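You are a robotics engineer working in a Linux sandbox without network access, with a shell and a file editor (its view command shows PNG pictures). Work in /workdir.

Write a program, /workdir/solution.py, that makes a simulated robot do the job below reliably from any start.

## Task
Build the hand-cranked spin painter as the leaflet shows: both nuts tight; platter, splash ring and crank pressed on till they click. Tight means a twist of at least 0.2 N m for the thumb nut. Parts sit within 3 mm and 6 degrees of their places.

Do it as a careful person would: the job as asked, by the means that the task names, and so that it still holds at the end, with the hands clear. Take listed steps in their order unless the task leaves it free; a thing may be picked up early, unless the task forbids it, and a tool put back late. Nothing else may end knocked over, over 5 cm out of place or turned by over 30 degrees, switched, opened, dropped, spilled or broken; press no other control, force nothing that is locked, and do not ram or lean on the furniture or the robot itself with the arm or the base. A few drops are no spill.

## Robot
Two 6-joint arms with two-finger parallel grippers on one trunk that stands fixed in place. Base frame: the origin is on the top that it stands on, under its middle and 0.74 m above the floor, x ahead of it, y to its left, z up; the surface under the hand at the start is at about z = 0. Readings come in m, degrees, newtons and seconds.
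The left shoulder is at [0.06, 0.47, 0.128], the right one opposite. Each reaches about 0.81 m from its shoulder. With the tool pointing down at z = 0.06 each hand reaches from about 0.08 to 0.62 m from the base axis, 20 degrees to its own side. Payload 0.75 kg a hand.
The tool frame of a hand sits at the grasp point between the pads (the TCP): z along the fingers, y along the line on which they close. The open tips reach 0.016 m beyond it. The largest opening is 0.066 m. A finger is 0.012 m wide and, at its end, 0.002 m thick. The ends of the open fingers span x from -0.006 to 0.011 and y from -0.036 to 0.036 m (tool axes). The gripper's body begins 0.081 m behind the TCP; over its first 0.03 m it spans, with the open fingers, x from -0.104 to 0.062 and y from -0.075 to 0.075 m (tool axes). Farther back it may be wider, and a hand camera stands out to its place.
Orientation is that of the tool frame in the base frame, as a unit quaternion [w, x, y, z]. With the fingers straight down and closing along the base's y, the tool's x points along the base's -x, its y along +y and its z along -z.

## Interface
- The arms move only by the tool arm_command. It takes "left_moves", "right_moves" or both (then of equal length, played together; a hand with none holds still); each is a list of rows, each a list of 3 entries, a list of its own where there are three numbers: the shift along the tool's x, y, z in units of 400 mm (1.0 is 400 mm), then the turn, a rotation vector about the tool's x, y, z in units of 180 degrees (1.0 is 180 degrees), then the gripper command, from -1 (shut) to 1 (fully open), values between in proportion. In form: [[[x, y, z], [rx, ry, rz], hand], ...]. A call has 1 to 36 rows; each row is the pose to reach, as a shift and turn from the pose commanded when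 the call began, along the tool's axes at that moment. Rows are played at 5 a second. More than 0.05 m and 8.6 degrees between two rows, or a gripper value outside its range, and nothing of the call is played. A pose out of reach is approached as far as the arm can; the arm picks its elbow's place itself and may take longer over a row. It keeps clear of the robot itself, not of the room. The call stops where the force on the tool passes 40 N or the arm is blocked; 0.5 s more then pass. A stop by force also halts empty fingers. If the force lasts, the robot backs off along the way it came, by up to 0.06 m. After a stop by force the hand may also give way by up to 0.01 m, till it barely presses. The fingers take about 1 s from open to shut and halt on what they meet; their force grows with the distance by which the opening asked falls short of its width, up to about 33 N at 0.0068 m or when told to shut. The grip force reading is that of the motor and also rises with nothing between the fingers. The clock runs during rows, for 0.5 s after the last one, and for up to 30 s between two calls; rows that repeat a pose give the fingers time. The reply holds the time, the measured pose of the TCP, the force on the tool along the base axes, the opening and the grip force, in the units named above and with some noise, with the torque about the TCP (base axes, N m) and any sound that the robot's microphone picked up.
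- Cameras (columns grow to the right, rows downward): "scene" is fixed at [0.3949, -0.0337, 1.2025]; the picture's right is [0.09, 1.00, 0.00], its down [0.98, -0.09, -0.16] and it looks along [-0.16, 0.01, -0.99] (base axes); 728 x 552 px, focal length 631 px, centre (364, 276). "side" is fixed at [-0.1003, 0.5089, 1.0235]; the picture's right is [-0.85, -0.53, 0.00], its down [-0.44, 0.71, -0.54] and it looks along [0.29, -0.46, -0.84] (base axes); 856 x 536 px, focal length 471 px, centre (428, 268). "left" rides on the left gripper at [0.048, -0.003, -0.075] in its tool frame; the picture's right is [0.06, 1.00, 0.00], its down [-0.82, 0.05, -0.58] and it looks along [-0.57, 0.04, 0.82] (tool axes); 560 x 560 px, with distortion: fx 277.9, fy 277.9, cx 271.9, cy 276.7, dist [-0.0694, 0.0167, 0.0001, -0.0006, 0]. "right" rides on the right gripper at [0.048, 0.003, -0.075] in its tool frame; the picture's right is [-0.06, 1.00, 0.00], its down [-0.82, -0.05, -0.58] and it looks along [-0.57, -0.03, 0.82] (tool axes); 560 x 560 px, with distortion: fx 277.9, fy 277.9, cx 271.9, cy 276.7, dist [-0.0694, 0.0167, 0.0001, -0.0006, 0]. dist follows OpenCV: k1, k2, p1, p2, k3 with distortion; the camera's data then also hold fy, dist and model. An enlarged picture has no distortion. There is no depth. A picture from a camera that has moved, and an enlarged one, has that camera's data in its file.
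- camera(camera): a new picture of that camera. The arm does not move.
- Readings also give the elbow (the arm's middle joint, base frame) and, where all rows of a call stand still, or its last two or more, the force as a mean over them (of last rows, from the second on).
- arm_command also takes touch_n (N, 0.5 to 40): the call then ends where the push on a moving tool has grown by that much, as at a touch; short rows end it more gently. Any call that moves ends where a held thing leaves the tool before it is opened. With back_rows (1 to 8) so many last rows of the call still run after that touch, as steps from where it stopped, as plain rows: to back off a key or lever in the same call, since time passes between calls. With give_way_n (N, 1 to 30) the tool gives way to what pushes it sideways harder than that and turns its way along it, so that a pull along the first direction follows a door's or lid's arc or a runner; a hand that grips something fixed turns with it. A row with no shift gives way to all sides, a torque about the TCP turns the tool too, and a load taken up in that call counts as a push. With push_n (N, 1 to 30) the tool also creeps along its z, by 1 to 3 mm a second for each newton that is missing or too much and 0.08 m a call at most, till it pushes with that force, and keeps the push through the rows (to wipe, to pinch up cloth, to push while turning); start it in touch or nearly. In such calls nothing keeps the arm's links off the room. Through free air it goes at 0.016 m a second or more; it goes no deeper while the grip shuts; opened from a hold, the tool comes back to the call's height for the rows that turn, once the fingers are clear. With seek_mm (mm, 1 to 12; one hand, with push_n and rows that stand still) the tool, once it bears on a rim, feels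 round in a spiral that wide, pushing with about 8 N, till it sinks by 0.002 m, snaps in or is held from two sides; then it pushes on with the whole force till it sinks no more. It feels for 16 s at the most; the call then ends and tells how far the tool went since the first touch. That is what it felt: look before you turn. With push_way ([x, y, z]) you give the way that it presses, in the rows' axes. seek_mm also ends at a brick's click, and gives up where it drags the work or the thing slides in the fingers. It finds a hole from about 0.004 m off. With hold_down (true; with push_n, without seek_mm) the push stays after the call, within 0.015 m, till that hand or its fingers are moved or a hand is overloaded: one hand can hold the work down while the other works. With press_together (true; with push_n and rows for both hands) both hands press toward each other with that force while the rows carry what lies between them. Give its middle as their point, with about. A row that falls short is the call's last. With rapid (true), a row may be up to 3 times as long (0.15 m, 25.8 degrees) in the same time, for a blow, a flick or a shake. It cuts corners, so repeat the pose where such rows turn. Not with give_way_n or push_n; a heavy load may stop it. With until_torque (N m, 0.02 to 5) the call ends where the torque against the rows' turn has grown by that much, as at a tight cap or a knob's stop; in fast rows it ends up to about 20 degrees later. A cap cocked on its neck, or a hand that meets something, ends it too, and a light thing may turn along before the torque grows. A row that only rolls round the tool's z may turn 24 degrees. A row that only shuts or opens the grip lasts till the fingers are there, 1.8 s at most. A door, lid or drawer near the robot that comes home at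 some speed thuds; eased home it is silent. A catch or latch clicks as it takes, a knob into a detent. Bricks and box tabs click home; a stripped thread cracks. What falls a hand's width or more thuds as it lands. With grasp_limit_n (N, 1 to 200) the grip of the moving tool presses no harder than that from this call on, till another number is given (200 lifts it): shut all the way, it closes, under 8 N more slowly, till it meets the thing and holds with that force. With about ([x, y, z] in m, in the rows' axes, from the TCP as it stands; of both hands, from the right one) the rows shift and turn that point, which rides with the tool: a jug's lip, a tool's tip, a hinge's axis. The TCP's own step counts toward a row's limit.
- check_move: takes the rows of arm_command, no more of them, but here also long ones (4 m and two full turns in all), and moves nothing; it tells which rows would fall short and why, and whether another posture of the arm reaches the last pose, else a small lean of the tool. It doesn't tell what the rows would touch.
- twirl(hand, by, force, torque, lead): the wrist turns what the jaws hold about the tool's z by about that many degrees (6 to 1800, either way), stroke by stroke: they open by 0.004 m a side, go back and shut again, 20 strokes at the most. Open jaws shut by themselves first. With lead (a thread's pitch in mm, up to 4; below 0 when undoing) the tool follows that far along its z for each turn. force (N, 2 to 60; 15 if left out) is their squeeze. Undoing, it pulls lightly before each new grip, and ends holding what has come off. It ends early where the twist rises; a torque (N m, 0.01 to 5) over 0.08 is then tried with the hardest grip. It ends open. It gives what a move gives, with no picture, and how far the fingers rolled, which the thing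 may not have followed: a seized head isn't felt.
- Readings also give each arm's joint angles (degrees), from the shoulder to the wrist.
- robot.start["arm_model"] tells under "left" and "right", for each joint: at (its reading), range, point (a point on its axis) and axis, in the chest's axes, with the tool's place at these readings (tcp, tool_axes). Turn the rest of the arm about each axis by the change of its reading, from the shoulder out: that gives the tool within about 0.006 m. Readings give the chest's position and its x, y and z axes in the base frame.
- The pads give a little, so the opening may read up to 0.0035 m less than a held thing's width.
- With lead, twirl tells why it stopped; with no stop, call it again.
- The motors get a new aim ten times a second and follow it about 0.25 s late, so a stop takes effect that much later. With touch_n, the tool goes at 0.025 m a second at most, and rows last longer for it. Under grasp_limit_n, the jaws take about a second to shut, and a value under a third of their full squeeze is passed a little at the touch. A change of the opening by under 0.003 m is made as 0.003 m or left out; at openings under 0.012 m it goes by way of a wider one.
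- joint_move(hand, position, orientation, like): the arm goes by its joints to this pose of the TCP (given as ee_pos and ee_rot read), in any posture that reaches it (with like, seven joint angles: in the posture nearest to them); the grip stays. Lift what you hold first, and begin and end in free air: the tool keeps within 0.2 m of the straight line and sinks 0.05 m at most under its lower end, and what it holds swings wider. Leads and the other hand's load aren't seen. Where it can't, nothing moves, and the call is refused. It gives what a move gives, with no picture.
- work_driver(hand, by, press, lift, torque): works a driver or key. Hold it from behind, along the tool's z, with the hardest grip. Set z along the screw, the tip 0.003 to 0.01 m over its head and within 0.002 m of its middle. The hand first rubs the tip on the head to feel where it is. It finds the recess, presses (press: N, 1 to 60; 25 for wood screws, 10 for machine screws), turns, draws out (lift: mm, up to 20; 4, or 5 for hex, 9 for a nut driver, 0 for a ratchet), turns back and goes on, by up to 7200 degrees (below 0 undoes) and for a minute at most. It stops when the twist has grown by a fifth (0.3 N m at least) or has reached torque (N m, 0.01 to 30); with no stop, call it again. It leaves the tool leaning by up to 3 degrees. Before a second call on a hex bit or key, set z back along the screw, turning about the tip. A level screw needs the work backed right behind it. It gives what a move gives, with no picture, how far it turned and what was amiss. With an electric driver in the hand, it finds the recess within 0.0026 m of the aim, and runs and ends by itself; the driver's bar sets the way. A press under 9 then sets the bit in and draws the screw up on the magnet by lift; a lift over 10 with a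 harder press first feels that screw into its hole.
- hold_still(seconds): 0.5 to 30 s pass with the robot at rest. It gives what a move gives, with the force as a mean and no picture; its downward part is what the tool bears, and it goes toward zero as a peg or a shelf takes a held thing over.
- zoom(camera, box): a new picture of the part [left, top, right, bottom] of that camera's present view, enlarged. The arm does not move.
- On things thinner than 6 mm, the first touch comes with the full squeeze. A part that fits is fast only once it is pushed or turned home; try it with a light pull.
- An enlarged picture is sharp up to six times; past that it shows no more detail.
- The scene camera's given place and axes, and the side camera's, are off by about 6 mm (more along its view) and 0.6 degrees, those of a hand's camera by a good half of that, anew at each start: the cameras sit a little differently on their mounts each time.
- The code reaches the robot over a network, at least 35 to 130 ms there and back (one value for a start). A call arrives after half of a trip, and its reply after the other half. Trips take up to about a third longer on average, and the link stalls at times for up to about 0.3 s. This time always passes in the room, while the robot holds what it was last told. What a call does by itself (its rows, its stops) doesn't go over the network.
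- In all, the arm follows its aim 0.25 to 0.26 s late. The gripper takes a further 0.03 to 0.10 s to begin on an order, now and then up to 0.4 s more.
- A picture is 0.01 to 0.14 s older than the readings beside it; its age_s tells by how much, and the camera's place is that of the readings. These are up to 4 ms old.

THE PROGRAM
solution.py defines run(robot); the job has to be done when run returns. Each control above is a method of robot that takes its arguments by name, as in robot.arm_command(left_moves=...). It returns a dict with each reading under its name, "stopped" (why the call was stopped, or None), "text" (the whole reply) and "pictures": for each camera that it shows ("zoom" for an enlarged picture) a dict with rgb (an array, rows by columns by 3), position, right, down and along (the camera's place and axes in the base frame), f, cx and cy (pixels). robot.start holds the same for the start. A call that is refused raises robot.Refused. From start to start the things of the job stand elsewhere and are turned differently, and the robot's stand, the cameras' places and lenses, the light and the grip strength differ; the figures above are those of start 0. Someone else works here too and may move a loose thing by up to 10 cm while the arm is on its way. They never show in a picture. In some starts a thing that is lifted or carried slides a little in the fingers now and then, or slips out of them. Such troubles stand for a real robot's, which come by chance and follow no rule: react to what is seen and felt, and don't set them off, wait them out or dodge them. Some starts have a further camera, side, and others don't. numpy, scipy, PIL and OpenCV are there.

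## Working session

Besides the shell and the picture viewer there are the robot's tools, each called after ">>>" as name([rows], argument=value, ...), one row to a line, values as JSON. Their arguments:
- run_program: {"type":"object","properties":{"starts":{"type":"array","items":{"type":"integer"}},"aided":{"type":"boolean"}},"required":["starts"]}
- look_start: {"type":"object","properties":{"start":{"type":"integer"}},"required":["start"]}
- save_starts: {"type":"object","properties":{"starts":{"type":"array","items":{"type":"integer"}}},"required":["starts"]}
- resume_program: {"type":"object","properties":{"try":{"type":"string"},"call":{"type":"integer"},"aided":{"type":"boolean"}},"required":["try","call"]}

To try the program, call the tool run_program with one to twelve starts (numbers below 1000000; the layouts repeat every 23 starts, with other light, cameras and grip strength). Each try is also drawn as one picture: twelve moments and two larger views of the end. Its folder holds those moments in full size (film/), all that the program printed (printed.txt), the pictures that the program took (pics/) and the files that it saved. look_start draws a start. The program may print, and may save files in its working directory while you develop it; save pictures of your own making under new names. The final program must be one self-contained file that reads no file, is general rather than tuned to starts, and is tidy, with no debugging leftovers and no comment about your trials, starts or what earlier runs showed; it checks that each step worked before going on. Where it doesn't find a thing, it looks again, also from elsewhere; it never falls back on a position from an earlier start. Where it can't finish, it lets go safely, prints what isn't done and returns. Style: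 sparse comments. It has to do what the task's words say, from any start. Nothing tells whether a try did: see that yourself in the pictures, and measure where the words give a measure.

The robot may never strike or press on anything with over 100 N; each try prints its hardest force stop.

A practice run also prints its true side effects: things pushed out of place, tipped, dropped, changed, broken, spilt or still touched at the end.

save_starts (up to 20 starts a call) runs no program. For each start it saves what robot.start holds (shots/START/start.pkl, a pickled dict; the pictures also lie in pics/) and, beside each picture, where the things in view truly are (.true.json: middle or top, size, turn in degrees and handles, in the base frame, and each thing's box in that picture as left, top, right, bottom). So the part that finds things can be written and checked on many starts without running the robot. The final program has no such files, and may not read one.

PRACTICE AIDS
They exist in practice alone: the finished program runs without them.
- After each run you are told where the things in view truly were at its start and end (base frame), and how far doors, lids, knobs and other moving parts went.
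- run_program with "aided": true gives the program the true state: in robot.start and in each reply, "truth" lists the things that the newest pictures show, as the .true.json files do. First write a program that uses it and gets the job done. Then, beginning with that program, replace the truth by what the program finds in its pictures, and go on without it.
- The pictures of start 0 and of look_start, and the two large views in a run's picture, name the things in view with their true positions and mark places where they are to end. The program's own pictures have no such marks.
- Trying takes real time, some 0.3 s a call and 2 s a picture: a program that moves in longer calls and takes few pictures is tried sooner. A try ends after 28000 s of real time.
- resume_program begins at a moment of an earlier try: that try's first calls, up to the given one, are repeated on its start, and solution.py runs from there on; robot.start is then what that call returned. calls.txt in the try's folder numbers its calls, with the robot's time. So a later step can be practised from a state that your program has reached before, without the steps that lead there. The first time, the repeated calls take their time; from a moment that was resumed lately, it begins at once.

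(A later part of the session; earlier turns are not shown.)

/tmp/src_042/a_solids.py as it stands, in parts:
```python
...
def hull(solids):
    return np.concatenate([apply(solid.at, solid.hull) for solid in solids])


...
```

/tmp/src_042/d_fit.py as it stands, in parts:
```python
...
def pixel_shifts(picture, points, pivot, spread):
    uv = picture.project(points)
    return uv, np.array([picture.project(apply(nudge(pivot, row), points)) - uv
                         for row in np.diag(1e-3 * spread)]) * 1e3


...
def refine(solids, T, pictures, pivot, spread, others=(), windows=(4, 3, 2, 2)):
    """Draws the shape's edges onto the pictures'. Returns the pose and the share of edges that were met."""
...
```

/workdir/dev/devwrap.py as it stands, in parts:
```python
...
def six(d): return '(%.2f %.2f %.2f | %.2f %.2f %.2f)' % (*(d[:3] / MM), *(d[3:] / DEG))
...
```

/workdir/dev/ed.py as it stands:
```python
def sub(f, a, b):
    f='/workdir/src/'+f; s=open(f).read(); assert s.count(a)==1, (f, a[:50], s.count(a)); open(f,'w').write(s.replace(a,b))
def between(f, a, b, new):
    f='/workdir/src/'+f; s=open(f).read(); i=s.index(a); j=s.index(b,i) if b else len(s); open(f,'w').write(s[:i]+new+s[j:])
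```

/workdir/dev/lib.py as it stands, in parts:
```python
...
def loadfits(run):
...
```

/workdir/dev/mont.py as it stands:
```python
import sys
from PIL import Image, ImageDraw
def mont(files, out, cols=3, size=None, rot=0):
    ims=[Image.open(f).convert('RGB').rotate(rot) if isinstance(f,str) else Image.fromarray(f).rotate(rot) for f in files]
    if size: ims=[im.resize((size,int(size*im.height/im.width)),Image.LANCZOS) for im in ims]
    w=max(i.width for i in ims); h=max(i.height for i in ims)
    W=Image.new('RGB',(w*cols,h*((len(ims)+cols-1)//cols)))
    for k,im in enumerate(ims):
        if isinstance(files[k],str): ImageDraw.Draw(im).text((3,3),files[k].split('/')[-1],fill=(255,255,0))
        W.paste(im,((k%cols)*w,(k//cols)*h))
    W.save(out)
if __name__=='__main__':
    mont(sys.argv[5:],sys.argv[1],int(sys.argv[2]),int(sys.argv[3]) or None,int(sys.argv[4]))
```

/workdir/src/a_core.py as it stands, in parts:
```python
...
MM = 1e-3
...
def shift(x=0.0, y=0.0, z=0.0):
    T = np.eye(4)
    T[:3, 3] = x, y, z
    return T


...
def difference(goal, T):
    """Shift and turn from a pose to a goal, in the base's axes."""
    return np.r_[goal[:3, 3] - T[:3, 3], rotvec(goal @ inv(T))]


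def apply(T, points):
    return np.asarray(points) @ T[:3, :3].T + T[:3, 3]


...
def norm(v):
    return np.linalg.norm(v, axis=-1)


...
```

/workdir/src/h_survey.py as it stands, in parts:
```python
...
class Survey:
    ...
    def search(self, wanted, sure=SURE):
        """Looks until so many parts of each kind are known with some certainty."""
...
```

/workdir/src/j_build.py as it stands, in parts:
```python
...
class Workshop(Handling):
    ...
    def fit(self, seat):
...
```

```bash
cd /workdir/dev; awk '$1>=620 && $1<=728' ../runs/045_start9/dbg.txt | grep -vE "approach|lower" | cut -c1-170; echo; awk '$1>=880 && $1<=1029' ../runs/045_start10/dbg.txt | grep -vE "approach|lower|heard" | cut -c1-170
```

```text
 622       fit 150 track pic 207 (0.14 0.05 0.00 | 0.00 0.00 -0.13) 0.70
 623       fit 151 spot pic 208 (-0.06 -0.63 7.35 | 0.00 0.00 1.30) 0.77
 623 check thumb nut (-0.06 -0.63 7.35 | 0.00 0.00 1.30) 0.77 1.00 excess 7.4
 627       fit 152 regrip pic 209 (0.15 -0.00 -0.03 | 0.00 0.00 -0.13) 0.72
 627 nut [305.6 86.7 70.3 | -91.6 tilt 0.0] 0.72 hub [306.04  86.67  97.33] -0.02
 632   gripped [304.23  86.31  67.23] 0.0241 0.03 [-1.25  1.59 -0.39]
 633 stroke 295 0.05 [-0.2  0.9  0. ] 0.0241
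 636       fit 153 regrip pic 210 (-0.65 0.60 0.13 | 0.00 0.00 -1.38) 0.31
 636 nut [304.9 87.3 69.4 | -93.0 tilt 0.0] 0.31 hub [305.05  86.53  66.93] -0.04
 637   gripped [304.23  86.15  66.94] 0.0258 0.02 [ 0.25 -0.52  0.09]
 638 stroke 294 0.06 [-2.6  2.1  0.3] 0.0258
 641       fit 154 regrip pic 211 (0.56 -0.24 -0.03 | 0.00 0.00 7.16) 0.70
 641 nut [305.5 87.0 68.4 | -85.8 tilt 0.0] 0.70 hub [306.33  85.98  67.54] -0.04
 642   gripped [304.86  86.22  67.43] 0.0238 0.09 [ 0.18 -0.77  0.1 ]
 643 stroke 294 0.08 [ 0.3 -0.2  0.1] 0.0241
 646       fit 155 regrip pic 212 (1.21 -0.75 0.33 | 0.00 0.00 8.93) 0.53
 646 nut [306.7 86.3 67.7 | -76.9 tilt 0.0] 0.53 hub [306.61  85.84  68.03] -0.01
 652   gripped [306.13  85.91  66.34] 0.0258 0.00 [-0.53  0.23 -0.14]
 653 stroke 294 0.06 [-0.2  0.   0.5] 0.0258
 656       fit 156 regrip pic 213 (1.19 0.19 0.02 | 0.00 0.00 2.89) 0.76
 656 nut [307.9 86.5 66.7 | -74.0 tilt 0.0] 0.76 hub [307.98  86.4   66.73] -0.05
 657   gripped [307.44  85.52  66.79] 0.0241 0.03 [ 0.63 -2.42 -0.02]
 658 stroke 294 0.04 [ 0.1 -0.3 -0.2] 0.0241
 661       fit 157 regrip pic 214 (-0.52 0.05 -0.07 | 0.00 0.00 8.69) 0.19
 661 nut [307.4 86.5 65.6 | -65.3 tilt 0.0] 0.19 hub [308.48  86.74  67.25] -0.02
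 661 TROUBLE the thumb nut is not seen on its post 
 664 find_work (-1.06 -0.02 0.00 | 0.00 0.00 -0.34) 0.70 0.70
 681       fit 158 track pic 231 (-0.56 -0.12 0.00 | 0.00 0.00 -0.06) 0.66
 682       fit 159 spot pic 232 (0.15 -0.29 2.14 | 0.00 0.00 -1.75) 0.85
 682 check thumb nut (0.15 -0.29 2.14 | 0.00 0.00 -1.75) 0.85 1.00 excess 2.1
 686       fit 160 regrip pic 233 (0.24 -0.30 0.48 | 0.00 0.00 0.07) 0.80
 686 nut [307.7 86.3 65.6 | -94.9 tilt 0.0] 0.80 hub [309.37  84.03  91.98] -0.03
 702   gripped [307.06  86.66  65.58] 0.0258 -0.07 [ 1.2  -0.51  0.47]
 703 stroke 294 0.07 [-1.   1.1 -0.1] 0.0258
 706       fit 161 regrip pic 234 (0.59 0.51 0.25 | 0.00 0.00 7.14) 0.31
 706 nut [308.3 86.8 64.8 | -87.7 tilt 0.0] 0.31 hub [307.81  86.24  66.58] -0.06
 707   gripped [306.99  85.    66.61] 0.0241 0.07 [-0.48 -0.45 -0.14]
 708 stroke 294 0.07 [-2.3  2.3 -2.5] 0.0238
 711       fit 162 regrip pic 235 (-1.68 -0.29 -0.03 | 0.00 0.00 7.75) 0.63
 711 nut [306.6 86.5 63.8 | -80.0 tilt 0.0] 0.63 hub [307.68  86.25  66.89] -0.05
 712   gripped [306.43  86.27  66.99] 0.0258 0.07 [ 0.12 -0.68 -0.25]
 713    [arm_command] stopped in row 17 (left hand): the torque grew by the amount asked; the commanded pose is now the measured one
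 713 stroke 192 -0.32 [ 2.  -1.4  1.3] 0.0241
 717       fit 163 regrip pic 236 (2.33 -0.31 -0.11 | 0.00 0.00 11.46) 0.83
 717 nut [309.0 86.2 63.0 | -68.5 tilt 0.0] 0.83 hub [309.13  85.33  67.3 ] -0.03
 718   gripped [308.22  85.96  67.61] 0.0255 -0.00 [ 0.98 -1.02  0.26]
 724 tighten [ 0.   -0.04  0.03  0.19  0.45  0.53] 0.0241
 727       fit 164 track pic 237 (-0.91 0.34 0.00 | 0.00 0.00 -0.35) 0.81
 728       fit 165 spot pic 238 (0.32 -0.59 -0.20 | 0.00 0.00 -7.39) 0.74
 728 check thumb nut (0.32 -0.59 -0.20 | 0.00 0.00 -7.39) 0.74 1.00 excess -0.2
 728 ==== seat 12 thumb nut real 1351 clock 775.2
 728 plan thumb nut [471.7 0.0 0.0 | 9.1 tilt 0.0] relay [95.0 75.0 0.0 | -90.0 tilt 0.0] left 5.2 1.8 1.8 [-49.  48.  57.   0.  55.   7.] [-84.   9. 124.  -4.  27.  14.]

 881   gripped [ 183.   -140.36   66.62] 0.0256 -0.02 [1.19 2.47 1.64]
 882 stroke 294 0.09 [ 1.6  3.6 -0.6] 0.0256
 885       fit 336 regrip pic 241 (-1.17 -0.09 0.31 | 0.00 0.00 4.06) 0.48
 885 nut [182.3 -141.1 69.5 | -92.9 tilt 0.0] 0.48 hub [ 182.64 -140.48   65.87] -0.01
 886   gripped [ 182.42 -140.1    65.85] 0.024 0.05 [1.58 4.99 0.99]
 887 stroke 294 0.08 [1.6 5.3 0.5] 0.024
 890       fit 337 regrip pic 242 (-0.65 -0.54 -0.13 | 0.00 0.00 10.78) 0.42
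 890 nut [181.6 -141.6 68.3 | -82.1 tilt 0.0] 0.42 hub [ 182.2  -141.27   65.4 ] -0.04
 891   gripped [ 181.71 -140.4    65.4 ] 0.0256 0.03 [1.08 3.87 1.23]
 892 stroke 294 0.08 [-0.4  4.1  0. ] 0.0256
 895       fit 338 regrip pic 243 (-0.94 0.16 -0.01 | 0.00 0.00 2.85) 0.80
 895 nut [180.7 -141.4 67.3 | -79.3 tilt 0.0] 0.80 hub [ 181.49 -141.02   64.57] -0.05
 896   gripped [ 181.41 -140.57   64.35] 0.024 0.02 [ 1.09  3.2  -0.13]
 897 stroke 294 0.07 [1.3 5.1 0. ] 0.024
 900       fit 339 regrip pic 244 (-0.57 -0.63 0.02 | 0.00 0.00 7.09) 0.76
 900 nut [180.1 -142.1 66.3 | -72.2 tilt 0.0] 0.76 hub [ 180.56 -141.87   63.57] -0.04
 914   gripped [ 180.34 -141.24   65.19] 0.0256 0.00 [0.87 0.57 0.16]
 915 stroke 294 0.10 [ 0.7  3.5 -0.3] 0.0256
 918       fit 340 regrip pic 245 (-0.01 -0.02 -0.33 | 0.00 0.00 3.19) 0.25
 918 nut [180.1 -142.1 64.9 | -69.0 tilt 0.0] 0.25 hub [ 179.73 -141.83   64.38] -0.05
 918 TROUBLE the thumb nut is not seen on its post 
 921 find_work (1.33 -0.37 0.00 | 0.00 0.00 -0.37) 0.69 0.69
 938       fit 341 track pic 262 (-0.07 0.13 0.00 | 0.00 0.00 -0.22) 0.62
 939       fit 342 spot pic 263 (-0.04 -0.37 2.38 | 0.00 0.00 -3.23) 0.84
 939 check thumb nut (-0.04 -0.37 2.38 | 0.00 0.00 -3.23) 0.84 1.00 excess 2.4
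 943       fit 343 regrip pic 264 (0.28 -0.49 -0.36 | 0.00 0.00 -0.00) 0.74
 943 nut [180.2 -142.3 65.0 | -96.7 tilt 0.0] 0.74 hub [ 180.14 -143.56   90.26] -0.06
 961   gripped [ 178.39 -142.67   64.63] 0.024 -0.01 [0.63 5.23 0.54]
 962 stroke 294 0.11 [-0.5 -1.   2. ] 0.024
 965       fit 344 regrip pic 265 (-1.69 -3.45 0.19 | 0.00 0.00 9.19) 0.74
 965 nut [178.5 -145.7 64.2 | -87.6 tilt 0.0] 0.74 hub [ 179.21 -145.63   64.07] -0.06
 966   gripped [ 179.11 -144.32   64.04] 0.0256 0.05 [1.6  5.62 0.14]
 967 stroke 294 0.07 [ 1.8  3.8 -0.1] 0.0256
 970       fit 345 regrip pic 266 (-0.20 -0.38 0.10 | 0.00 0.00 5.19) 0.53
 970 nut [178.3 -146.1 63.3 | -82.4 tilt 0.0] 0.53 hub [ 178.31 -146.42   63.23] -0.03
 976   gripped [ 178.15 -145.49   65.85] 0.024 0.02 [1.73 2.73 0.87]
 977    [arm_command] stopped in row 10 (right hand): the torque grew by the amount asked; the commanded pose is now the measured one
 977 stroke 110 -0.25 [0.7 0.5 0.6] 0.024
 981       fit 346 regrip pic 267 (-0.14 -0.12 -0.26 | 0.00 0.00 -0.13) 0.29
 981 nut [178.2 -146.2 62.6 | -82.5 tilt 0.0] 0.29 hub [ 179.49 -144.98   65.75] -0.03
 981 TROUBLE the thumb nut is not seen on its post 
 984 find_work (0.44 -0.18 0.00 | 0.00 0.00 -0.25) 0.70 0.70
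1001       fit 347 track pic 284 (0.11 0.33 0.00 | 0.00 0.00 -0.14) 0.61
1002       fit 348 spot pic 285 (-0.07 -0.81 0.00 | 0.00 0.00 -4.21) 0.80
1002 check thumb nut (-0.07 -0.81 0.00 | 0.00 0.00 -4.21) 0.80 0.96 excess 0.0
1006       fit 349 regrip pic 286 (0.10 0.45 0.45 | 0.00 0.00 0.04) 0.47
1006 nut [178.0 -145.9 63.5 | -98.1 tilt 0.0] 0.47 hub [ 177.96 -146.27   86.9 ] -0.02
1011   gripped [ 177.78 -145.67   65.65] 0.0256 0.04 [0.32 0.83 0.04]
1012    [arm_command] stopped in row 2 (right hand): the torque grew by the amount asked; the commanded pose is now the measured one
1012 stroke 4 -0.15 [ 0.1 -0.2  0.1] 0.0248
1016       fit 350 regrip pic 287 (0.10 -0.00 0.10 | 0.00 0.00 4.50) 0.31
1016 nut [178.1 -145.9 63.5 | -93.6 tilt 0.0] 0.31 hub [ 179.18 -145.17   65.99] -0.09
1017   gripped [ 179.3  -144.74   66.07] 0.0252 0.01 [ 0.8   1.6  -0.17]
1025 tighten [0.   0.05 0.17 0.18 0.24 0.26 0.36 0.45] 0.024
1028       fit 351 track pic 288 (0.17 -0.64 0.00 | 0.00 0.00 -0.11) 0.70
1029       fit 352 spot pic 289 (0.04 -0.58 -0.27 | 0.00 0.00 -9.76) 0.83
1029 check thumb nut (0.04 -0.58 -0.27 | 0.00 0.00 -9.76) 0.83 0.38 excess -0.3
1029 ==== seat 13 splash tub real 2219 clock 1192.0
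1029 plan splash tub [189.1 267.5 0.0 | 0.0 tilt 0.0] direct left 0.1 0.0 0.1 [-58.  -6. 140.  -2.  45.   2.] [-72.  19.  92.  -2.  68. -53.]
```

```bash
cd /workdir/dev; python vf.py 045_start10 336,337,338,340,346,350 3 400; cp ../v/f.png ../v/f1.png; python vf.py 045_start10 336,337,338,340,346,350 3 400 plain; cat vf.py; cat ../src/d_fit.py
```

```text
import sys; sys.path.insert(0,'/workdir/dev')
from lib import *
a=sys.argv[1:]
viewfits(a[0],[int(x) for x in a[1].split(',')],cols=int(a[2]) if len(a)>2 else 3,size=int(a[3]) if len(a)>3 else 500,plain=len(a)>4)


# ---------------------------------------------------------------- fitting shapes to pictures

def outline(solids, picture, others=()):
    """The pieces of edge that a picture shows, with their pixels and normals there."""
    pieces = np.concatenate([solid.edges(picture.eye) for solid in solids])
    pieces = pieces[in_sight(picture, pieces.mean(1), [*solids, *others, *picture.blinds])]
    ends = picture.project(pieces)
    return pieces.mean(1), unit(ends[:, 1] - ends[:, 0])[:, ::-1] * (1, -1)


def nudge(pivot, step):
    return pivot @ twist(step) @ inv(pivot)


def pixel_shifts(picture, points, pivot, spread):
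    uv = picture.project(points)
    return uv, np.array([picture.project(apply(nudge(pivot, row), points)) - uv
                         for row in np.diag(1e-3 * spread)]) * 1e3


def contrast(across, along):
    return np.maximum(across - along, 0) / (across + along + 0.07 ** 2)


def search(solids, T, picture, pivot, spread, others=()):
    """Tries a grid of small moves about the pivot. Returns the best pose, its score and the grid's steps."""
    points, normals = outline(placed(solids, T), picture, others)
    if len(points) < 10:
        return T, 0.0, spread
    every = 1 + len(points) // 160
    uv, shifts = pixel_shifts(picture, points[::every], pivot, spread)
    reach, cell = norm(shifts).mean(1), 1.0
    while np.prod(2 * np.floor(reach / cell) + 1) > 2500:
        cell *= 1.15
    counts = np.floor(reach / cell)
    grid = np.stack(np.meshgrid(*[np.arange(-n, n + 1) / max(n, 1) for n in counts]), -1).reshape(-1, 6)
    room = np.abs(shifts).sum(0) + 4 * cell
    low = np.maximum((uv - room).min(0), 0).astype(int)
    crop = picture.tones[low[1]:int((uv + room)[:, 1].max()), low[0]:int((uv + room)[:, 0].max())]
    if min(crop.shape[:2]) < 4 * cell:
        return T, 0.0, spread
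    crop = cv2.resize(crop, None, fx=1 / cell, fy=1 / cell, interpolation=cv2.INTER_AREA)
    gx, gy = cv2.Sobel(crop, -1, 1, 0, scale=0.25), cv2.Sobel(crop, -1, 0, 1, scale=0.25)
    xx, xy, yy = (gx * gx).sum(2), (gx * gy).sum(2), (gy * gy).sum(2)
    angles = np.arange(8, dtype=np.float32)[:, None, None] * np.pi / 8
    across = (xx + yy + (xx - yy) * np.cos(2 * angles)) / 2 + xy * np.sin(2 * angles)
    maps = contrast(across, xx + yy - across) * np.minimum(0.6 + across ** 2 / (across ** 2 + 0.002), 1.4)
    bins = np.round(np.arctan2(*normals[::every].T[::-1]) * 8 / np.pi).astype(int) % 8
    at = ((uv - low + 0.5 + np.tensordot(grid, shifts, 1)) / cell).astype(int)
    scores = maps[bins, at[..., 1].clip(0, len(xx) - 1), at[..., 0].clip(0, xx.shape[1] - 1)].mean(1)
    scores *= 1 - 0.04 * (grid ** 2).sum(1)
    return nudge(pivot, grid[scores.argmax()] * spread) @ T, scores.max(), spread / np.maximum(counts, 1)


def nearest_edges(picture, uv, normals, window):
    """How far along each normal the likeliest edge lies, and how clear it is."""
    steps = np.arange(-window - 1, window + 1.01, 0.25)
    spots = uv[:, None] + steps[:, None] * normals[:, None]
    a, b, c = (sample(picture.tones, spots + k * normals[:, None, ::-1] * (1, -1)) for k in (-1, 0, 1))
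    across = norm((a + b + c)[:, 8:] - (a + b + c)[:, :-8]) ** 2 / 9
    peak = np.pad((across[:, 1:-1] >= across[:, 2:]) & (across[:, 1:-1] >= across[:, :-2]), ((0, 0), (1, 1)))
    clear = peak * contrast(across, norm(a - c)[:, 4:-4] ** 2) * np.exp(-(steps[4:-4] / window) ** 2)
    return steps[4:-4][clear.argmax(1)], clear.max(1)


def refine(solids, T, pictures, pivot, spread, others=(), windows=(4, 3, 2, 2)):
    """Draws the shape's edges onto the pictures'. Returns the pose and the share of edges that were met."""
    x, start = np.zeros(6), T
    for window in windows:
        rows = []
        for picture in pictures:
            points, normals = outline(placed(solids, T), picture, others)
            if len(points) >= 10:
                uv, shifts = pixel_shifts(picture, points, pivot, spread)
                rows.append(((shifts * normals).sum(2).T, *nearest_edges(picture, uv, normals, window)))
        if not rows:
            return start, 0.0
        J, gaps, clear = map(np.concatenate, zip(*rows))
        weighted = J.T * clear / (1 + (2.5 * gaps / window) ** 2) * min(1, 100 / len(gaps))
        x += np.linalg.solve(weighted @ J + 4 * np.eye(6), weighted @ gaps - 4 * x)
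        T = nudge(pivot, x * spread) @ start
    return T, clear.mean()


def match(solids, T, picture, spread, pivot=None, others=()):
    """Finds a shape within `spread` (three shifts, three turns about the pivot) of a pose."""
    spread = np.array(spread, float)
    at = shift(*T[:3, 3]) if pivot is None else pivot
    found, _, steps = search(solids, T, picture, at, spread, others)
    at = shift(*found[:3, 3]) if pivot is None else pivot
    found = search(solids, found, picture, at, np.minimum(2 * steps, spread), others)[0]
    return refine(solids, found, [picture], at, spread, others)
```

View /workdir/v/f1.png

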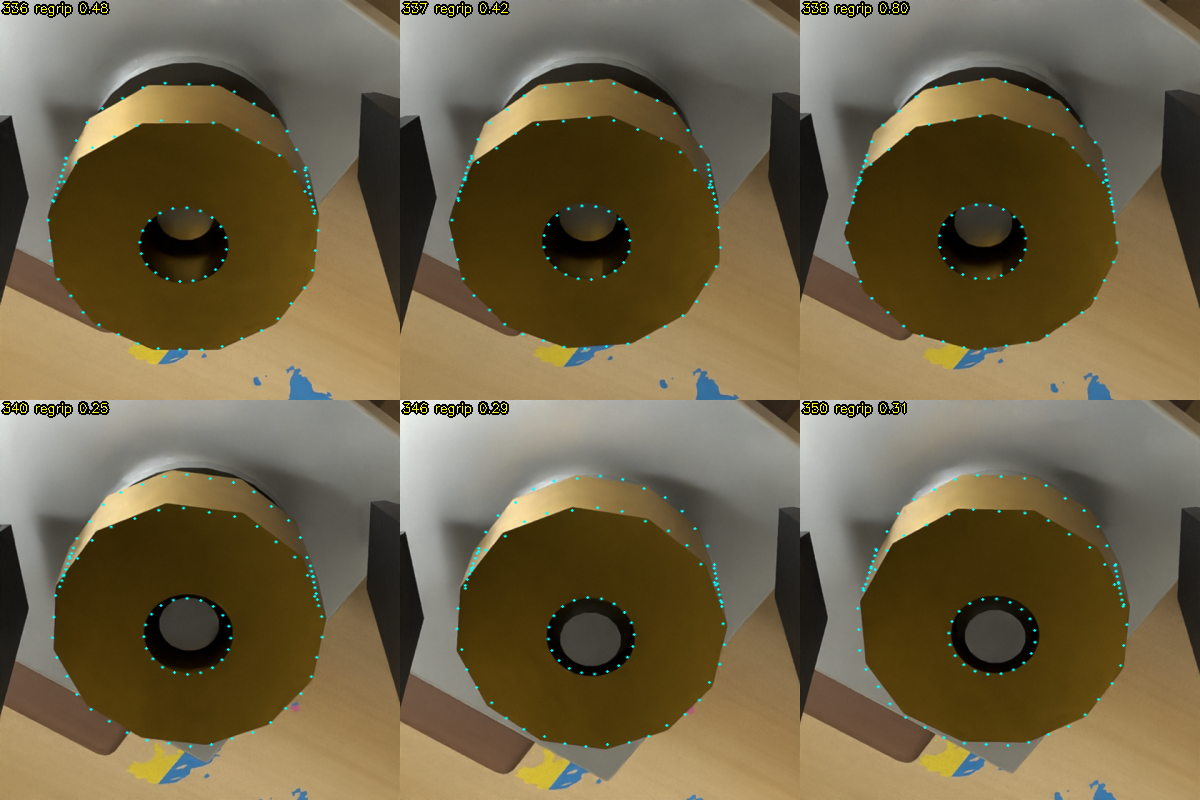

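```bash
cd /workdir/dev; cat lib.py | head -70; cat ../src/f_find.py
```

```text
import sys, glob, json, pickle, os
from PIL import Image
for _f in sorted(glob.glob('/workdir/src/*.py')): exec(compile(open(_f).read(), _f, 'exec'))
np.set_printoptions(precision=2, suppress=True, linewidth=220)
def loadpic(f, source=None):
    d = json.load(open(f[:-4] + '.json')); d['rgb'] = np.array(Image.open(f).convert('RGB')); return d
class FakeRobot:
    def __init__(s, run):
        s.start, s.log = pickle.load(open(run + '/log.pkl', 'rb'))
        s.start['pictures'] = {f.split('_')[-1][:-4]: loadpic(f) for f in glob.glob(run + '/pics/000_*.png')}
def picfiles(run):
    return [f for f in sorted(glob.glob(run + '/pics/*.png'), key=lambda f: int(f.split('/')[-1].split('_')[0])) if not f.split('/')[-1].startswith('000_')]
from mont import mont
def unpack(d):
    p = Picture.__new__(Picture); p.__dict__.update(d); return p
def loadviews(run):
    out, arms = pickle.load(open(run + '/views.pkl', 'rb'))
    return [(n, unpack(d)) for n, d in out], arms
def replay(run, n=None):
    """pictures of a run, in order, with joints"""
    rb = FakeRobot(run); arms = {s: Arm(rb, s) for s in ('left', 'right')}; fs = iter(picfiles(run)); out = []; last = rb.start
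    for i, (name, kw, r) in enumerate(rb.log):
        if name in ('camera', 'zoom'):
            p = Picture(loadpic(next(fs)), kw['camera']); p.call = i + 1
            if p.source in arms:
                a = arms[p.source]; p.joints = a.solve(p.given @ inv(a.mount)); p.masks = placed(fingers(last[p.source + '_grip_width']), inv(a.mount))
            out.append(p)
            if n and len(out) >= n: break
        else: last = r
    return rb, arms, out
def overlay(p,solids,others=(),scale=1,col=(0,255,255),im=None):
    if im is None: im=cv2.resize(p.rgb,None,fx=scale,fy=scale,interpolation=cv2.INTER_CUBIC)
    pts,_=outline(list(solids),p,others)
    for u in p.project(pts): cv2.circle(im,tuple(np.round(((u+.5)*scale-.5)*16).astype(int)),13,col,-1,cv2.LINE_AA,4)
    return im
KINDS=[*KIT,WASHER_REST,BRIDGE_REST]
dbg=print
KN={k.name:k for k in KINDS}; KN['spinner base']=BASE
def truth_pose(t):
    return flat(t['centre'][0],t['centre'][1],t['foot_top_z'][0],t['yaw']*DEG)
def loadpics(run):
    out=[]
    for d in pickle.load(open(run+'/pics.pkl','rb')):
        p=unpack(d); p.masks=getattr(p,'masks',[]); out.append(p)
    return out
def crop(p,at,r,size=200):
    uv=p.project(np.array(at)); h=p.f*r/norm(np.array(at)-p.eye); s=size/(2*h)
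    return cv2.warpAffine(p.rgb,np.float32([[s,0,size/2-s*uv[0]],[0,s,size/2-s*uv[1]]]),(size,size),flags=cv2.INTER_CUBIC)
def label(im,t):
    im=im.copy(); cv2.putText(im,t,(2,12),0,0.42,(0,0,0),3); cv2.putText(im,t,(2,12),0,0.42,(255,255,0),1); return im
def show(run,kind,T,r=None):
    ims=[]
    for k,p in enumerate(loadpics(run)):
        if in_sight(p,T[None,:3,3].copy(),[])[0]:
            U,sc=judge(kind,T,p,0.008); pts=np.concatenate([apply(U@s.at,s.core) for s in kind.coloured])
            t=np.median(sample(p.tones,p.project(pts)),0)-p.table
            ims.append(label(crop(p,T[:3,3],r or kind.radius*1.8),'%d %.2f %.2f|%.1f %.2f %.2f'%(k,sc,colour_share(kind,U,p),t.mean(),t[0]-t[1],t[1]-t[2])))
    return ims
exec(open('/workdir/dev/devwrap.py').read().split('_pic_init')[0]); dbg=print
def picfile(run, call):
    return None
def loadfits(run):
    run='/workdir/runs/'+run
    fits=loads(open(run+'/fits.pkl','rb').read()); files=picfiles(run)
    npic=max(f['picture'].no for f in fits)
    log=pickle.load(open(run+'/log.pkl','rb'))[1]; total=sum(n in('camera','zoom') for n,_,_ in log)
    for f in fits:
        p=f['picture']
        if p.rgb is None:
            p.file=files[len(files)-total+p.no-1]; p.rgb=np.array(Image.open(p.file).convert('RGB')); p.__dict__.pop('tones',None)


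# ---------------------------------------------------------------- finding parts

# Brightness, red over green and green over blue, as logarithms against the table: middle and tolerance.
PAINTS = {
    "table": ((-0.1, 0.0, 0.0), (0.7, 0.1, 0.12)),
    "white": ((0.1, -0.15, -0.26), (0.7, 0.13, 0.15)),
    "cream": ((0.1, -0.13, -0.22), (0.7, 0.13, 0.13)),
    "black": ((-1.1, -0.11, -0.2), (0.85, 0.14, 0.17)),
    "sheen": ((-0.6, -0.14, -0.25), (1.1, 0.14, 0.18)),
    "brown": ((-0.65, 0.05, -0.13), (0.55, 0.13, 0.13)),
    "brass": ((-0.2, 0.03, 0.5), (0.9, 0.3, 0.36)),
    "yellow": ((-0.25, 0.0, 0.95), (0.8, 0.22, 0.5)),
    "red": ((-0.55, 0.72, -0.25), (0.8, 0.35, 0.25)),
    "blue": ((-0.75, -0.47, -0.57), (0.9, 0.28, 0.28)),
    "pink": ((-0.2, 0.33, -0.42), (0.8, 0.27, 0.22)),
    "green": ((-0.6, -0.42, 0.15), (0.9, 0.28, 0.28)),
}
WORK_AREA = np.array([[-0.14, -0.76], [0.74, 0.62]])


def table_tone(picture):
    spots = np.mgrid[0:0.5:0.01, -0.5:0.5:0.01, 0:1].reshape(3, -1).T
    tones = sample(picture.tones, picture.project(spots[in_sight(picture, spots, picture.blinds)]))
    return np.median(tones[(tones[:, 0] - tones[:, 2] > 0.15) & (tones[:, 1] > np.log(80))], 0)


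def painted(picture, paint, points=None):
    """Where a picture has a paint's colour: at these points, or as a mask."""
    tones = picture.tones if points is None else sample(picture.tones, picture.project(points))
    middle, tolerance = np.float32(PAINTS[paint])
    mix = np.float32([[1 / 3, 1, 0], [1 / 3, -1, 1], [1 / 3, 0, -1]])
    return ((((tones - picture.table) @ mix - middle) / tolerance) ** 2).sum(-1) < 1


def colour_share(kind, T, picture, others=()):
    points = np.concatenate([apply(T @ solid.at, solid.core) for solid in kind.coloured])
    seen = in_sight(picture, points, [*others, *picture.blinds, *placed(kind.solids[len(kind.coloured):], T) * (kind is CRANK)])
    return max(painted(picture, paint, points[seen]).mean() for paint in kind.paints) if seen.sum() > 3 else 0.0


def patches(mask, least):
    contours, nesting = cv2.findContours(mask.astype(np.uint8), cv2.RETR_CCOMP, cv2.CHAIN_APPROX_SIMPLE)
    return [c for k, c in enumerate(contours) if nesting[0, k, 3] < 0 and cv2.contourArea(c) > least]


def blobs(picture, paint):
    """Outlines of the patches of a paint, and of the lumps into which they part at their necks."""
    mask = cv2.morphologyEx(painted(picture, paint).astype(np.uint8), cv2.MORPH_OPEN, np.ones((2, 2), np.uint8))
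    wholes = patches(mask, 30)
    depth = cv2.distanceTransform(cv2.fillPoly(mask, wholes, 1), cv2.DIST_L2, 5)
    found = [cv2.convexHull(c).astype(np.float32) for c in wholes]
    for neck in (2, 4, 8, 14, 24, 40):
        lumps = patches(depth > neck, neck)
        for whole in wholes:
            own = [c for c in lumps if cv2.pointPolygonTest(whole, c[0, 0].tolist(), False) >= 0]
            if len(own) > 1:
                found += [cv2.convexHull(np.float32(c + circle(neck, 12)).reshape(-1, 2)) for c in own]
        wholes = lumps
    return found


def centroid(polygon):
    m = cv2.moments(polygon)
    return np.array([m["m10"], m["m01"]]) / max(m["m00"], 1e-9)


def guesses(kind, rests, blob, picture):
    """Poses in which a part would look about like this patch of colour."""
    area, middle = cv2.contourArea(blob), centroid(blob)
    found = []
    for rest in rests:
        points = apply(rest, kind.coloured_hull)
        height = points[:, 2].mean()
        spot = picture.ground(middle, height)[0] * (1, 1, 0)
        if np.any(spot[:2] < WORK_AREA[0]) or np.any(spot[:2] > WORK_AREA[1]):
            continue
        span = kind.period if upright(rest) else 2 * np.pi
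        trials = []
        for yaw in np.arange(0, span, 7.5 * DEG) if span > np.pi / 4 else [0.0]:
            T = shift(*spot) @ turn(2, yaw) @ shift(*-points.mean(0)[:2])
            shape = cv2.convexHull(picture.project(apply(T, points)).astype(np.float32))
            own, off = cv2.contourArea(shape), middle - centroid(shape)
            if not 0.15 < area / (own + 1) < 4:
                break
            both = cv2.intersectConvexConvex(shape + np.float32(off), blob)[0]
            T[:2, 3] += (spot - picture.ground(middle - off, height)[0])[:2]
            trials.append((both / (own + area - both), T @ rest))
        found += [trial for k, trial in enumerate(trials)
                  if trial[0] >= max(0.45, trials[k - 1][0], trials[(k + 1) % len(trials)][0])]
    found.sort(key=lambda trial: -trial[0])
    return [T for share, T in found[:6] if share > found[0][0] - 0.15]


def upright(T):
    return T[2, 2] > 0.97


def judge(kind, T, picture, reach, others=()):
    """Fits a resting part near a pose. Returns the pose and how well its edges and its colour agree, from 0 to 1."""
    swing = kind.period / 2 if upright(T) and kind.period < 2 else (10 if kind.radius > 0.1 else 16) * DEG
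    T, edges = match(kind.solids, T, picture, [reach, reach, 0, 0, 0, swing], others=others)
    return T, edges, colour_share(kind, T, picture, others)


def sightings(picture, kinds, upset=()):
    found = {paint: blobs(picture, paint) for paint in {paint for kind in kinds for paint in kind.paints}}
    for kind in kinds:
        for blob in itertools.chain(*map(found.get, kind.paints)):
            for guess in guesses(kind, kind.rests + kind.falls * (kind in upset), blob, picture):
                whole = in_sight(picture, apply(guess, kind.coloured_hull), picture.blinds).mean()
                sharp = 2 * kind.radius * picture.f / norm(guess[:3, 3] - picture.eye)
                if whole > 0.7 and sharp > 13:
                    T, edges, colour = judge(kind, guess, picture, 4 * MM + 0.12 * kind.radius)
                    score = edges * min(1.0, colour / 0.7)
                    if score > 0.3:
                        yield kind, T, score * min(1.0, sharp / 30)


def lookalikes(kind, T, picture):
    """All resting poses in which a part covers the same spot of a picture as it does at T."""
    middle = kind.hull.mean(0)
    uv = picture.project(apply(T, middle))
    for rest in kind.rests + kind.falls:
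        for yaw in np.arange(0, kind.period or 1 if upright(rest) else 2 * np.pi, 24 * DEG):
            turned = apply(turn(2, yaw) @ rest, middle)
            yield flat(*picture.ground(uv, turned[2])[0] - turned, yaw) @ rest


def alike(kind, a, b):
    turned = wrap(yaw_of(a) - yaw_of(b), kind.period) if kind.period > np.pi / 4 else 0
    return norm(a[:3, 3] - b[:3, 3]) < 7 * MM and a[:3, 2] @ b[:3, 2] > 0.9 and abs(turned) < 20 * DEG


def ranked(seen):
    """The sightings, best first, each scored together with those that agree with it."""
    scored = []
    for kind, T, score in seen:
        support = sorted((s for other, U, s in seen if other is kind and alike(kind, T, U)), reverse=True)
        scored.append((kind, T, score + 0.25 * sum(support[1:4])))
    return sorted(scored, key=lambda sighting: -sighting[2])


def find_leaflet(pictures):
    """The foot of the leaflet: the pose that has paper on its sheet and bare table round its foot."""
    sheet = apply(turn(1, 30 * DEG), np.mgrid[0:1, -0.2:0.201:0.05, 0.01:0.2:0.06].reshape(3, -1).T)
    bare = np.r_[np.mgrid[-0.012:0, -0.2:0.201:0.04, 0:1].reshape(3, -1).T,
                 np.mgrid[-0.02:0.03:0.01, -0.222:0.23:0.444, 0:1].reshape(3, -1).T]
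    places = np.mgrid[0.38:0.66:0.008, -0.32:0.25:0.008, 0:1].reshape(3, -1).T
    best = (-np.inf, None)
    masks = [[painted(picture, paint).astype(np.float32) for paint in ("table", "white")] for picture in pictures]
    for yaw in np.arange(-12, 13, 3) * DEG:
        score = np.zeros(len(places))
        for picture, (table, white) in zip(pictures, masks):
            for points, mask in ((sheet, white - 2 * table), (bare, table - 2 * white)):
                uv = picture.project(places[:, None] + apply(turn(2, yaw), points))
                score += (sample(mask, uv) * picture.inside(uv)).mean(1)
        if score.max() > best[0]:
            best = score.max(), flat(*places[score.argmax()], yaw)
    foot = best[1]
    for picture in pictures[:1]:
        foot = match(LEAFLET, foot, picture, [0.02, 0.05, 0, 0, 0, 4 * DEG])[0]
    return foot
```

```bash
cd /workdir/dev; sed -n 70,100p lib.py; cat > p1.py <<'EOF'
import sys; sys.path.insert(0,'/workdir/dev')
from lib import *
import time
def match2(solids, T, picture, spread, pivot=None, others=()):
    spread = np.array(spread, float); steps = spread; cells=[]
    for k in range(5):
        at = shift(*T[:3, 3]) if pivot is None else pivot
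        T, _, steps = search(solids, T, picture, at, np.minimum((2 if k<2 else 1.0) * steps, spread), others)
        pts=apply(T,hull(solids))[::7]
        cell=norm(pixel_shifts(picture,pts,at,steps)[1]).mean(1).max(); cells.append(cell)
        if k and cell<3: break
    return (*refine(solids, T, [picture], at, spread, others), cells)
for run in sys.argv[1:]:
    fits=loadfits(run); R=collections.defaultdict(list)
    for i,f in enumerate(fits):
        T,s,cells=match2(f['solids'],f['T'],f['picture'],f['spread'],f['pivot'],f['others'])
        d=difference(T,f['out'][0]); by=f['by'][0] if f['by'][0]!='judge' else f['by'][1]
        R[by].append((f['out'][1],s,len(cells),norm(d[:3])/MM))
        if abs(s-f['out'][1])>0.12: print(run,i,by,'%.2f -> %.2f'%(f['out'][1],s),np.array(cells).round(1),six(d))
        f['picture'].__dict__.pop('tones',None)
    for k,v in R.items():
        v=np.array(v); print('  ',k,len(v),'old %.3f new %.3f stages %.1f'%tuple(v.mean(0)[:3]),'min',v.min(0)[:2])
EOF
(python p1.py 045_start9 > /tmp/a.txt 2>&1 &) ; python p1.py 045_start10 > /tmp/b.txt 2>&1; sleep 20; cat /tmp/a.txt /tmp/b.txt | cut -c1-140
```

```text
            p.file=files[len(files)-total+p.no-1]; p.rgb=np.array(Image.open(p.file).convert('RGB')); p.__dict__.pop('tones',None)
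    return fits
def viewfits(run, ids, out='v/f.png', cols=3, size=500, plain=False):
    fits=loadfits(run); ims=[]
    for i in ids:
        f=fits[i]; p=f['picture']; sc=size/p.rgb.shape[1]
        im=cv2.resize(p.rgb,None,fx=sc,fy=sc,interpolation=cv2.INTER_AREA if sc<1 else cv2.INTER_CUBIC)
        if not plain: im=overlay(p,placed(f['solids'],f['out'][0]),f['others'],sc,im=im)
        ims.append(label(im,'%d %s %.2f'%(i,f['by'][0],f['out'][1])))
    mont(ims,'/workdir/'+out,min(cols,len(ims)))
def loadck(run, tag):
    return loads(open(sorted(glob.glob(f'/workdir/runs/{run}/ck_{tag}_*.pkl'))[0],'rb').read())
def plot(series, title='', xr=(-1,1), yr=(-2,2), size=(380,300)):
    im=np.full((size[1],size[0],3),255,np.uint8); X=lambda x:int((x-xr[0])/(xr[1]-xr[0])*size[0]); Y=lambda y:int((yr[1]-y)/(yr[1]-yr[0])*size[1])
    for k in np.linspace(0,1,5):
        x=xr[0]+k*(xr[1]-xr[0]); y=yr[0]+k*(yr[1]-yr[0]); cv2.line(im,(X(x),0),(X(x),size[1]),(200,)*3); cv2.line(im,(0,Y(y)),(size[0],Y(y)),(200,)*3)
    for (xs,ys),col in zip(series,((255,0,0),(0,0,255),(0,160,0),(200,130,0),(0,0,0),(200,0,200))):
        for x,y in zip(xs,ys): cv2.circle(im,(X(np.clip(x,*xr)),Y(np.clip(y,*yr))),2,col,-1)
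    cv2.putText(im,f'{title} x{xr} y{yr}',(3,12),0,0.4,(0,0,0)); return im
class Knob(Round): pass
045_start9 12 feel 0.24 -> 0.45 [28.4 35.1  7.2  4.   3.6] (-0.17 -0.51 -1.15 | -5.99 3.54 0.00)
045_start9 25 feel 0.17 -> 0.29 [29.3 11.5  5.8  5.1  2.9] (-0.13 -1.09 1.10 | -1.57 -0.96 0.00)
045_start9 38 feel 0.34 -> 0.54 [11.3  8.8  4.8  2.9] (-0.31 -0.07 0.70 | 0.53 -0.02 0.00)
045_start9 39 feel 0.12 -> 0.33 [28.6 23.5  6.   5.2  2.6] (-1.53 -2.03 -2.23 | -23.09 11.22 -0.44)
045_start9 47 feel 0.31 -> 0.61 [11.7 11.7  6.9  3.7  3.5] (-1.83 0.75 3.17 | 0.47 -0.79 0.22)
045_start9 48 feel 0.51 -> 0.63 [6.6 5.2 3.2 3.2 3. ] (-0.50 -0.68 0.48 | -0.35 0.02 -0.62)
045_start9 49 feel 0.40 -> 0.63 [11.9 11.9  6.3  4.3  3.1] (-0.77 -1.06 1.41 | -0.38 -0.11 -1.01)
045_start9 50 feel 0.36 -> 0.58 [11.8 11.4  6.7  3.9  4. ] (-0.45 -0.10 4.58 | 3.09 -3.00 0.11)
045_start9 63 feel 0.49 -> 0.74 [5.8 5.8 4.5 4.4 3.6] (-0.28 -0.04 0.10 | 0.32 2.25 0.26)
045_start9 65 feel 0.35 -> 0.74 [12.5 13.  12.3  6.3  5.9] (-1.14 -1.08 2.68 | 0.19 0.74 0.76)
045_start9 127 feel 0.37 -> 0.60 [12.3 11.9  5.3  3.8  1.9] (-1.72 -1.39 2.19 | 0.78 1.84 0.70)
045_start9 128 feel 0.38 -> 0.61 [32.6 14.5  4.8  3.5  1.8] (-2.06 -1.94 2.63 | -1.19 1.60 0.26)
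045_start9 153 regrip 0.31 -> 0.73 [18.2 13.3  4.   1.6] (-0.33 -0.23 0.11 | 0.00 0.00 -0.31)
045_start9 155 regrip 0.53 -> 0.72 [18.3 12.8  4.   1.6] (0.04 0.28 -0.24 | 0.00 0.00 -2.73)
045_start9 157 regrip 0.19 -> 0.76 [18.5 12.3  4.   1.6] (0.44 0.20 -0.00 | 0.00 0.00 0.48)
045_start9 161 regrip 0.31 -> 0.74 [18.2 13.3  4.   1.6] (-0.24 0.01 -0.38 | 0.00 0.00 -1.48)
045_start9 162 regrip 0.63 -> 0.75 [18.9 13.1  4.   1.6] (0.05 0.16 -0.22 | 0.00 0.00 -0.26)
045_start9 220 regrip 0.46 -> 0.73 [17.8 14.   4.5  1.8] (0.03 0.02 -0.14 | 0.00 0.00 1.79)
045_start9 222 regrip 0.65 -> 0.77 [18.  13.   4.   1.5] (-0.09 0.03 -0.04 | 0.00 0.00 1.00)
045_start9 272 feel 0.41 -> 0.78 [11.   8.9  6.1  5.5  4.1] (-0.51 -0.60 -0.30 | -4.30 0.88 -0.10)
045_start9 273 feel 0.48 -> 0.61 [15.2 12.3  7.3  5.5  5.5] (-1.69 -0.92 -0.96 | -2.37 0.56 -0.23)
045_start9 339 feel 0.32 -> 0.53 [18.2  8.1  8.   8.   4.7] (0.91 0.43 -3.13 | -0.53 6.89 0.83)
045_start9 439 feel 0.29 -> 0.44 [8.6 8.6 4.5 4.5 4.5] (-0.23 0.10 -0.36 | -0.00 3.10 -1.61)
045_start9 440 feel 0.33 -> 0.59 [8.9 8.9 6.8 4.5 4.5] (0.65 -0.00 -0.23 | -0.49 -0.31 0.02)
045_start9 441 feel 0.29 -> 0.44 [12.8 12.8  9.6  8.6  6. ] (-0.26 0.10 -0.32 | 0.07 3.23 -1.83)
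045_start9 443 feel 0.32 -> 0.59 [8.9 8.9 6.8 4.5 4.5] (0.60 0.00 -0.09 | -0.45 -0.19 -0.08)
045_start9 444 feel 0.28 -> 0.43 [12.8 12.8  9.6  8.6  6. ] (-0.38 0.09 -0.16 | 0.17 3.69 -1.88)
   find_leaflet 1 old 0.858 new 0.858 stages 2.0 min [0.86 0.86]
   track 67 old 0.663 new 0.663 stages 3.4 min [0.52 0.51]
   sight 20 old 0.669 new 0.669 stages 2.3 min [0.54 0.54]
   inspect 244 old 0.225 new 0.228 stages 2.3 min [0.08 0.08]
   feel 127 old 0.620 new 0.661 stages 4.5 min [0.12 0.29]
   spot 24 old 0.746 new 0.745 stages 3.0 min [0.33 0.33]
   regrip 19 old 0.608 new 0.735 stages 4.0 min [0.19 0.51]
   press_ring 1 old 0.743 new 0.743 stages 2.0 min [0.74 0.74]
045_start10 190 inspect 0.14 -> 0.27 [11.3  3.8  1.3] (0.43 -0.69 0.00 | 0.00 -0.00 -2.48)
045_start10 238 feel 0.33 -> 0.57 [26.8 13.3  4.4  3.1  2.2] (-0.08 0.27 -0.04 | -1.76 -1.23 0.12)
045_start10 275 regrip 0.50 -> 0.74 [18.6 12.9  4.1  1.6] (-0.01 0.07 0.08 | 0.00 0.00 1.85)
045_start10 276 regrip 0.55 -> 0.82 [18.5 12.8  4.   1.6] (0.02 -0.07 -0.04 | 0.00 0.00 1.66)
045_start10 278 regrip 0.41 -> 0.75 [18.6 12.1  4.   1.6] (-0.26 0.18 -0.31 | 0.00 0.00 -5.34)
045_start10 336 regrip 0.48 -> 0.71 [18.5 13.1  3.9  1.6] (-0.16 -0.18 -0.20 | 0.00 0.00 2.52)
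045_start10 337 regrip 0.42 -> 0.75 [18.5 13.   3.9  1.6] (0.13 0.10 -0.04 | 0.00 0.00 -3.08)
045_start10 340 regrip 0.25 -> 0.73 [18.5 12.3  3.9  1.5] (0.34 0.06 -0.00 | 0.00 0.00 2.25)
045_start10 345 regrip 0.53 -> 0.80 [18.6 12.3  3.9  1.5] (-0.11 0.06 -0.02 | 0.00 0.00 1.02)
045_start10 349 regrip 0.47 -> 0.76 [13.4 10.5  3.2  1.3] (-0.24 -0.27 -0.64 | 0.00 0.00 0.04)
045_start10 350 regrip 0.31 -> 0.75 [18.6 12.3  3.9  1.5] (0.07 -0.30 -0.58 | 0.00 0.00 2.77)
045_start10 365 inspect 0.55 -> 0.68 [10.6  4.1  1.4] (-0.03 -0.00 0.00 | 0.00 0.00 -1.33)
045_start10 366 feel 0.49 -> 0.63 [5.3 5.3 4.6 3.7 3.2] (-0.47 0.47 0.26 | 1.09 1.02 0.22)
045_start10 367 feel 0.49 -> 0.65 [8.7 8.7 6.7 5.5 4.6] (-0.41 0.43 0.08 | -0.22 -0.37 -0.18)
045_start10 368 feel 0.49 -> 0.65 [13.4 11.1  8.9  6.9  5.3] (-0.41 0.43 0.08 | -0.23 -0.40 -0.21)
045_start10 369 feel 0.47 -> 0.70 [5.3 5.3 4.6 3.7 3.2] (0.41 -0.06 -0.55 | 0.55 1.10 0.05)
045_start10 370 feel 0.54 -> 0.69 [8.7 8.7 6.7 5.5 4.6] (-0.21 -0.51 0.13 | 0.40 0.07 0.07)
045_start10 371 feel 0.54 -> 0.67 [13.3 11.   8.9  6.8  5.3] (-0.18 -0.52 0.19 | 0.18 0.09 0.44)
045_start10 407 feel 0.75 -> 0.63 [7.4 7.4 6.3 6.3 3.7] (0.23 -0.46 0.22 | 0.40 -0.56 -0.61)
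045_start10 413 feel 0.65 -> 0.52 [8.8 8.8 7.  4.4 4.4] (-0.52 0.04 0.16 | 0.41 2.24 -1.07)
045_start10 415 feel 0.64 -> 0.51 [9.  9.  7.  4.5 4.5] (-0.79 0.03 0.00 | 0.22 3.48 -1.72)
   find_leaflet 1 old 0.906 new 0.906 stages 2.0 min [0.91 0.91]
   track 67 old 0.670 new 0.670 stages 2.7 min [0.5 0.5]
   sight 20 old 0.714 new 0.714 stages 2.1 min [0.51 0.51]
   inspect 170 old 0.270 new 0.281 stages 2.7 min [0.05 0.07]
   feel 117 old 0.704 new 0.717 stages 4.4 min [0.33 0.44]
   spot 24 old 0.785 new 0.787 stages 3.0 min [0.47 0.51]
   regrip 21 old 0.579 new 0.724 stages 4.0 min [0.25 0.4 ]
   press_ring 1 old 0.785 new 0.785 stages 2.0 min [0.78 0.78]
```

```bash
cd /workdir/dev; grep -n "search(" ../src/*.py | grep -v "self.search\|def search"; cat > /tmp/p.py <<'EOF'
from ed import *
sub('d_fit.py','''Returns the best pose, its score and the grid's steps."""''','''Returns the best pose and the grid's steps, in pixels and as moves."""''')
sub('d_fit.py','''@ T, scores.max(), spread''','''@ T, cell, spread''')
between('d_fit.py','''    spread = np.array(spread, float)
    at = shift''',None,'''    spread = steps = np.array(spread, float)
    fits = []
    for stage in range(5):
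        at = shift(*T[:3, 3]) if pivot is None else pivot
        T, cell, steps = search(solids, T, picture, at, np.minimum(steps * (2 if stage == 1 else 1), spread), others)
        if stage:
            fits.append(refine(solids, T, [picture], at, spread, others))
            if cell < 3 or fits[-1][1] > 0.72:
                break
    return max(fits, key=lambda fit: fit[1])
''')
EOF
PYTHONPATH=. python /tmp/p.py; sed -i 's/^    """Tries a grid of small moves about the pivot.*/    """Tries a grid of small moves about the pivot. Returns the best pose, and the grid'"'"'s steps in pixels and as moves."""/' ../src/d_fit.py; awk '$1>=1150 && $1<=1210' ../runs/045_start9/dbg.txt | grep -vE "approach|lower|fit.*inspect" | cut -c1-170;  python vf.py 045_start9 439,440,443,12,25,39 3 400
```

```text
../src/d_fit.py:91:    found, _, steps = search(solids, T, picture, at, spread, others)
../src/d_fit.py:93:    found = search(solids, found, picture, at, np.minimum(2 * steps, spread), others)[0]
../src/j_build.py:64:        starts = [search(solids, base.T @ turn(2, yaw), picture, shift(*base.T[:3, 3]), np.array([0.12, 0.12, 0, 0, 0, 0]))[0]
1150 grasp width 0.0145 0.016 33.0
1152       fit 389 feel pic 316 (0.52 1.31 -0.13 | 1.82 -0.62 0.30) 0.65
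1152 feel crank (-0.80 -0.54 1.04 | -0.00 -1.76 -0.83) 0.65 width 0.0145
1152    carry (-2.90 1.69 -28.69 | -74.09 65.81 -63.83)
1154       fit 390 feel pic 317 (-0.08 0.02 -0.15 | 0.15 -0.43 0.16) 0.64
1154 feel crank (-0.04 0.02 0.17 | -0.01 -0.42 -0.22) 0.64 width 0.0145
1154    carry (-2.54 0.05 -0.53 | 0.13 0.50 0.06)
1162 plan crank [410.5 -315.3 -0.0 | -90.0 tilt 0.0] direct right 0.1 0.1 0.0 [ 25.  16. 110.  -2.  54. -64.] [ 57.  17.  95.  -2.  68. -29.]
1164       fit 391 track pic 318 (-0.02 0.16 0.00 | 0.00 0.00 -0.01) 0.67
1165       fit 392 sight pic 319 (0.03 0.18 0.00 | 0.00 0.00 0.05) 0.73
1165 sight (0.03 0.18 0.00 | 0.00 0.00 0.05) 0.73
1167 inspect crank [409.9 -314.9 -0.0 | -89.3 tilt 0.0] 0.54 1.00 0.54 46
1175 grasp width 0.0229 0.024 32.9
1177       fit 439 feel pic 321 (0.14 1.20 0.08 | -0.19 0.38 -0.37) 0.29
1177       fit 440 feel pic 321 (0.25 1.17 -0.04 | 0.32 0.46 -0.78) 0.33
1177       fit 441 feel pic 321 (0.17 1.22 0.06 | -0.23 0.23 -0.13) 0.29
1177 feel crank (-1.20 -0.13 -0.11 | -0.39 0.18 0.36) 0.29 width 0.0229
1177 TROUBLE the crank is not seen in the fingers 
1179       fit 442 feel pic 322 (-0.17 1.34 -0.22 | -0.09 3.40 -1.79) 0.44
1179       fit 443 feel pic 322 (0.33 1.18 -0.19 | 0.26 0.27 -0.68) 0.32
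1179       fit 444 feel pic 322 (0.20 1.27 0.06 | -0.22 -0.35 0.12) 0.28
1179 feel crank (-1.34 0.17 0.21 | -3.43 0.05 1.74) 0.44 width 0.0229
1179    carry (-1.37 -1.53 -49.99 | 0.89 -5.21 1.59)
1181       fit 445 feel pic 323 (0.30 -0.03 -0.09 | -0.07 -0.09 -0.37) 0.50
1181       fit 446 feel pic 323 (0.30 -0.04 -0.10 | -0.08 -0.08 -0.37) 0.50
1181       fit 447 feel pic 323 (0.30 -0.03 -0.10 | -0.08 -0.07 -0.38) 0.50
1181 feel crank (0.04 -0.29 0.11 | 0.08 0.10 0.36) 0.50 width 0.0229
1181    carry (-2.36 1.02 0.15 | 0.22 0.11 0.35)
1192 find_work (0.15 -0.19 0.00 | 0.00 0.00 -0.02) 0.69 0.69
1207 plan crank [409.0 -315.9 0.0 | -88.5 tilt 0.0] direct right 1.0 0.5 0.5 [ 30.  19. 107. -12.  60. -55.] [ 59.  23.  87.  -7.  80. -26.]
1209       fit 448 track pic 340 (-0.03 -0.05 0.00 | 0.00 0.00 0.15) 0.66
1210       fit 449 sight pic 341 (-0.07 0.03 0.00 | 0.00 0.00 -0.14) 0.68
1210 sight (-0.07 0.03 0.00 | 0.00 0.00 -0.14) 0.68
```

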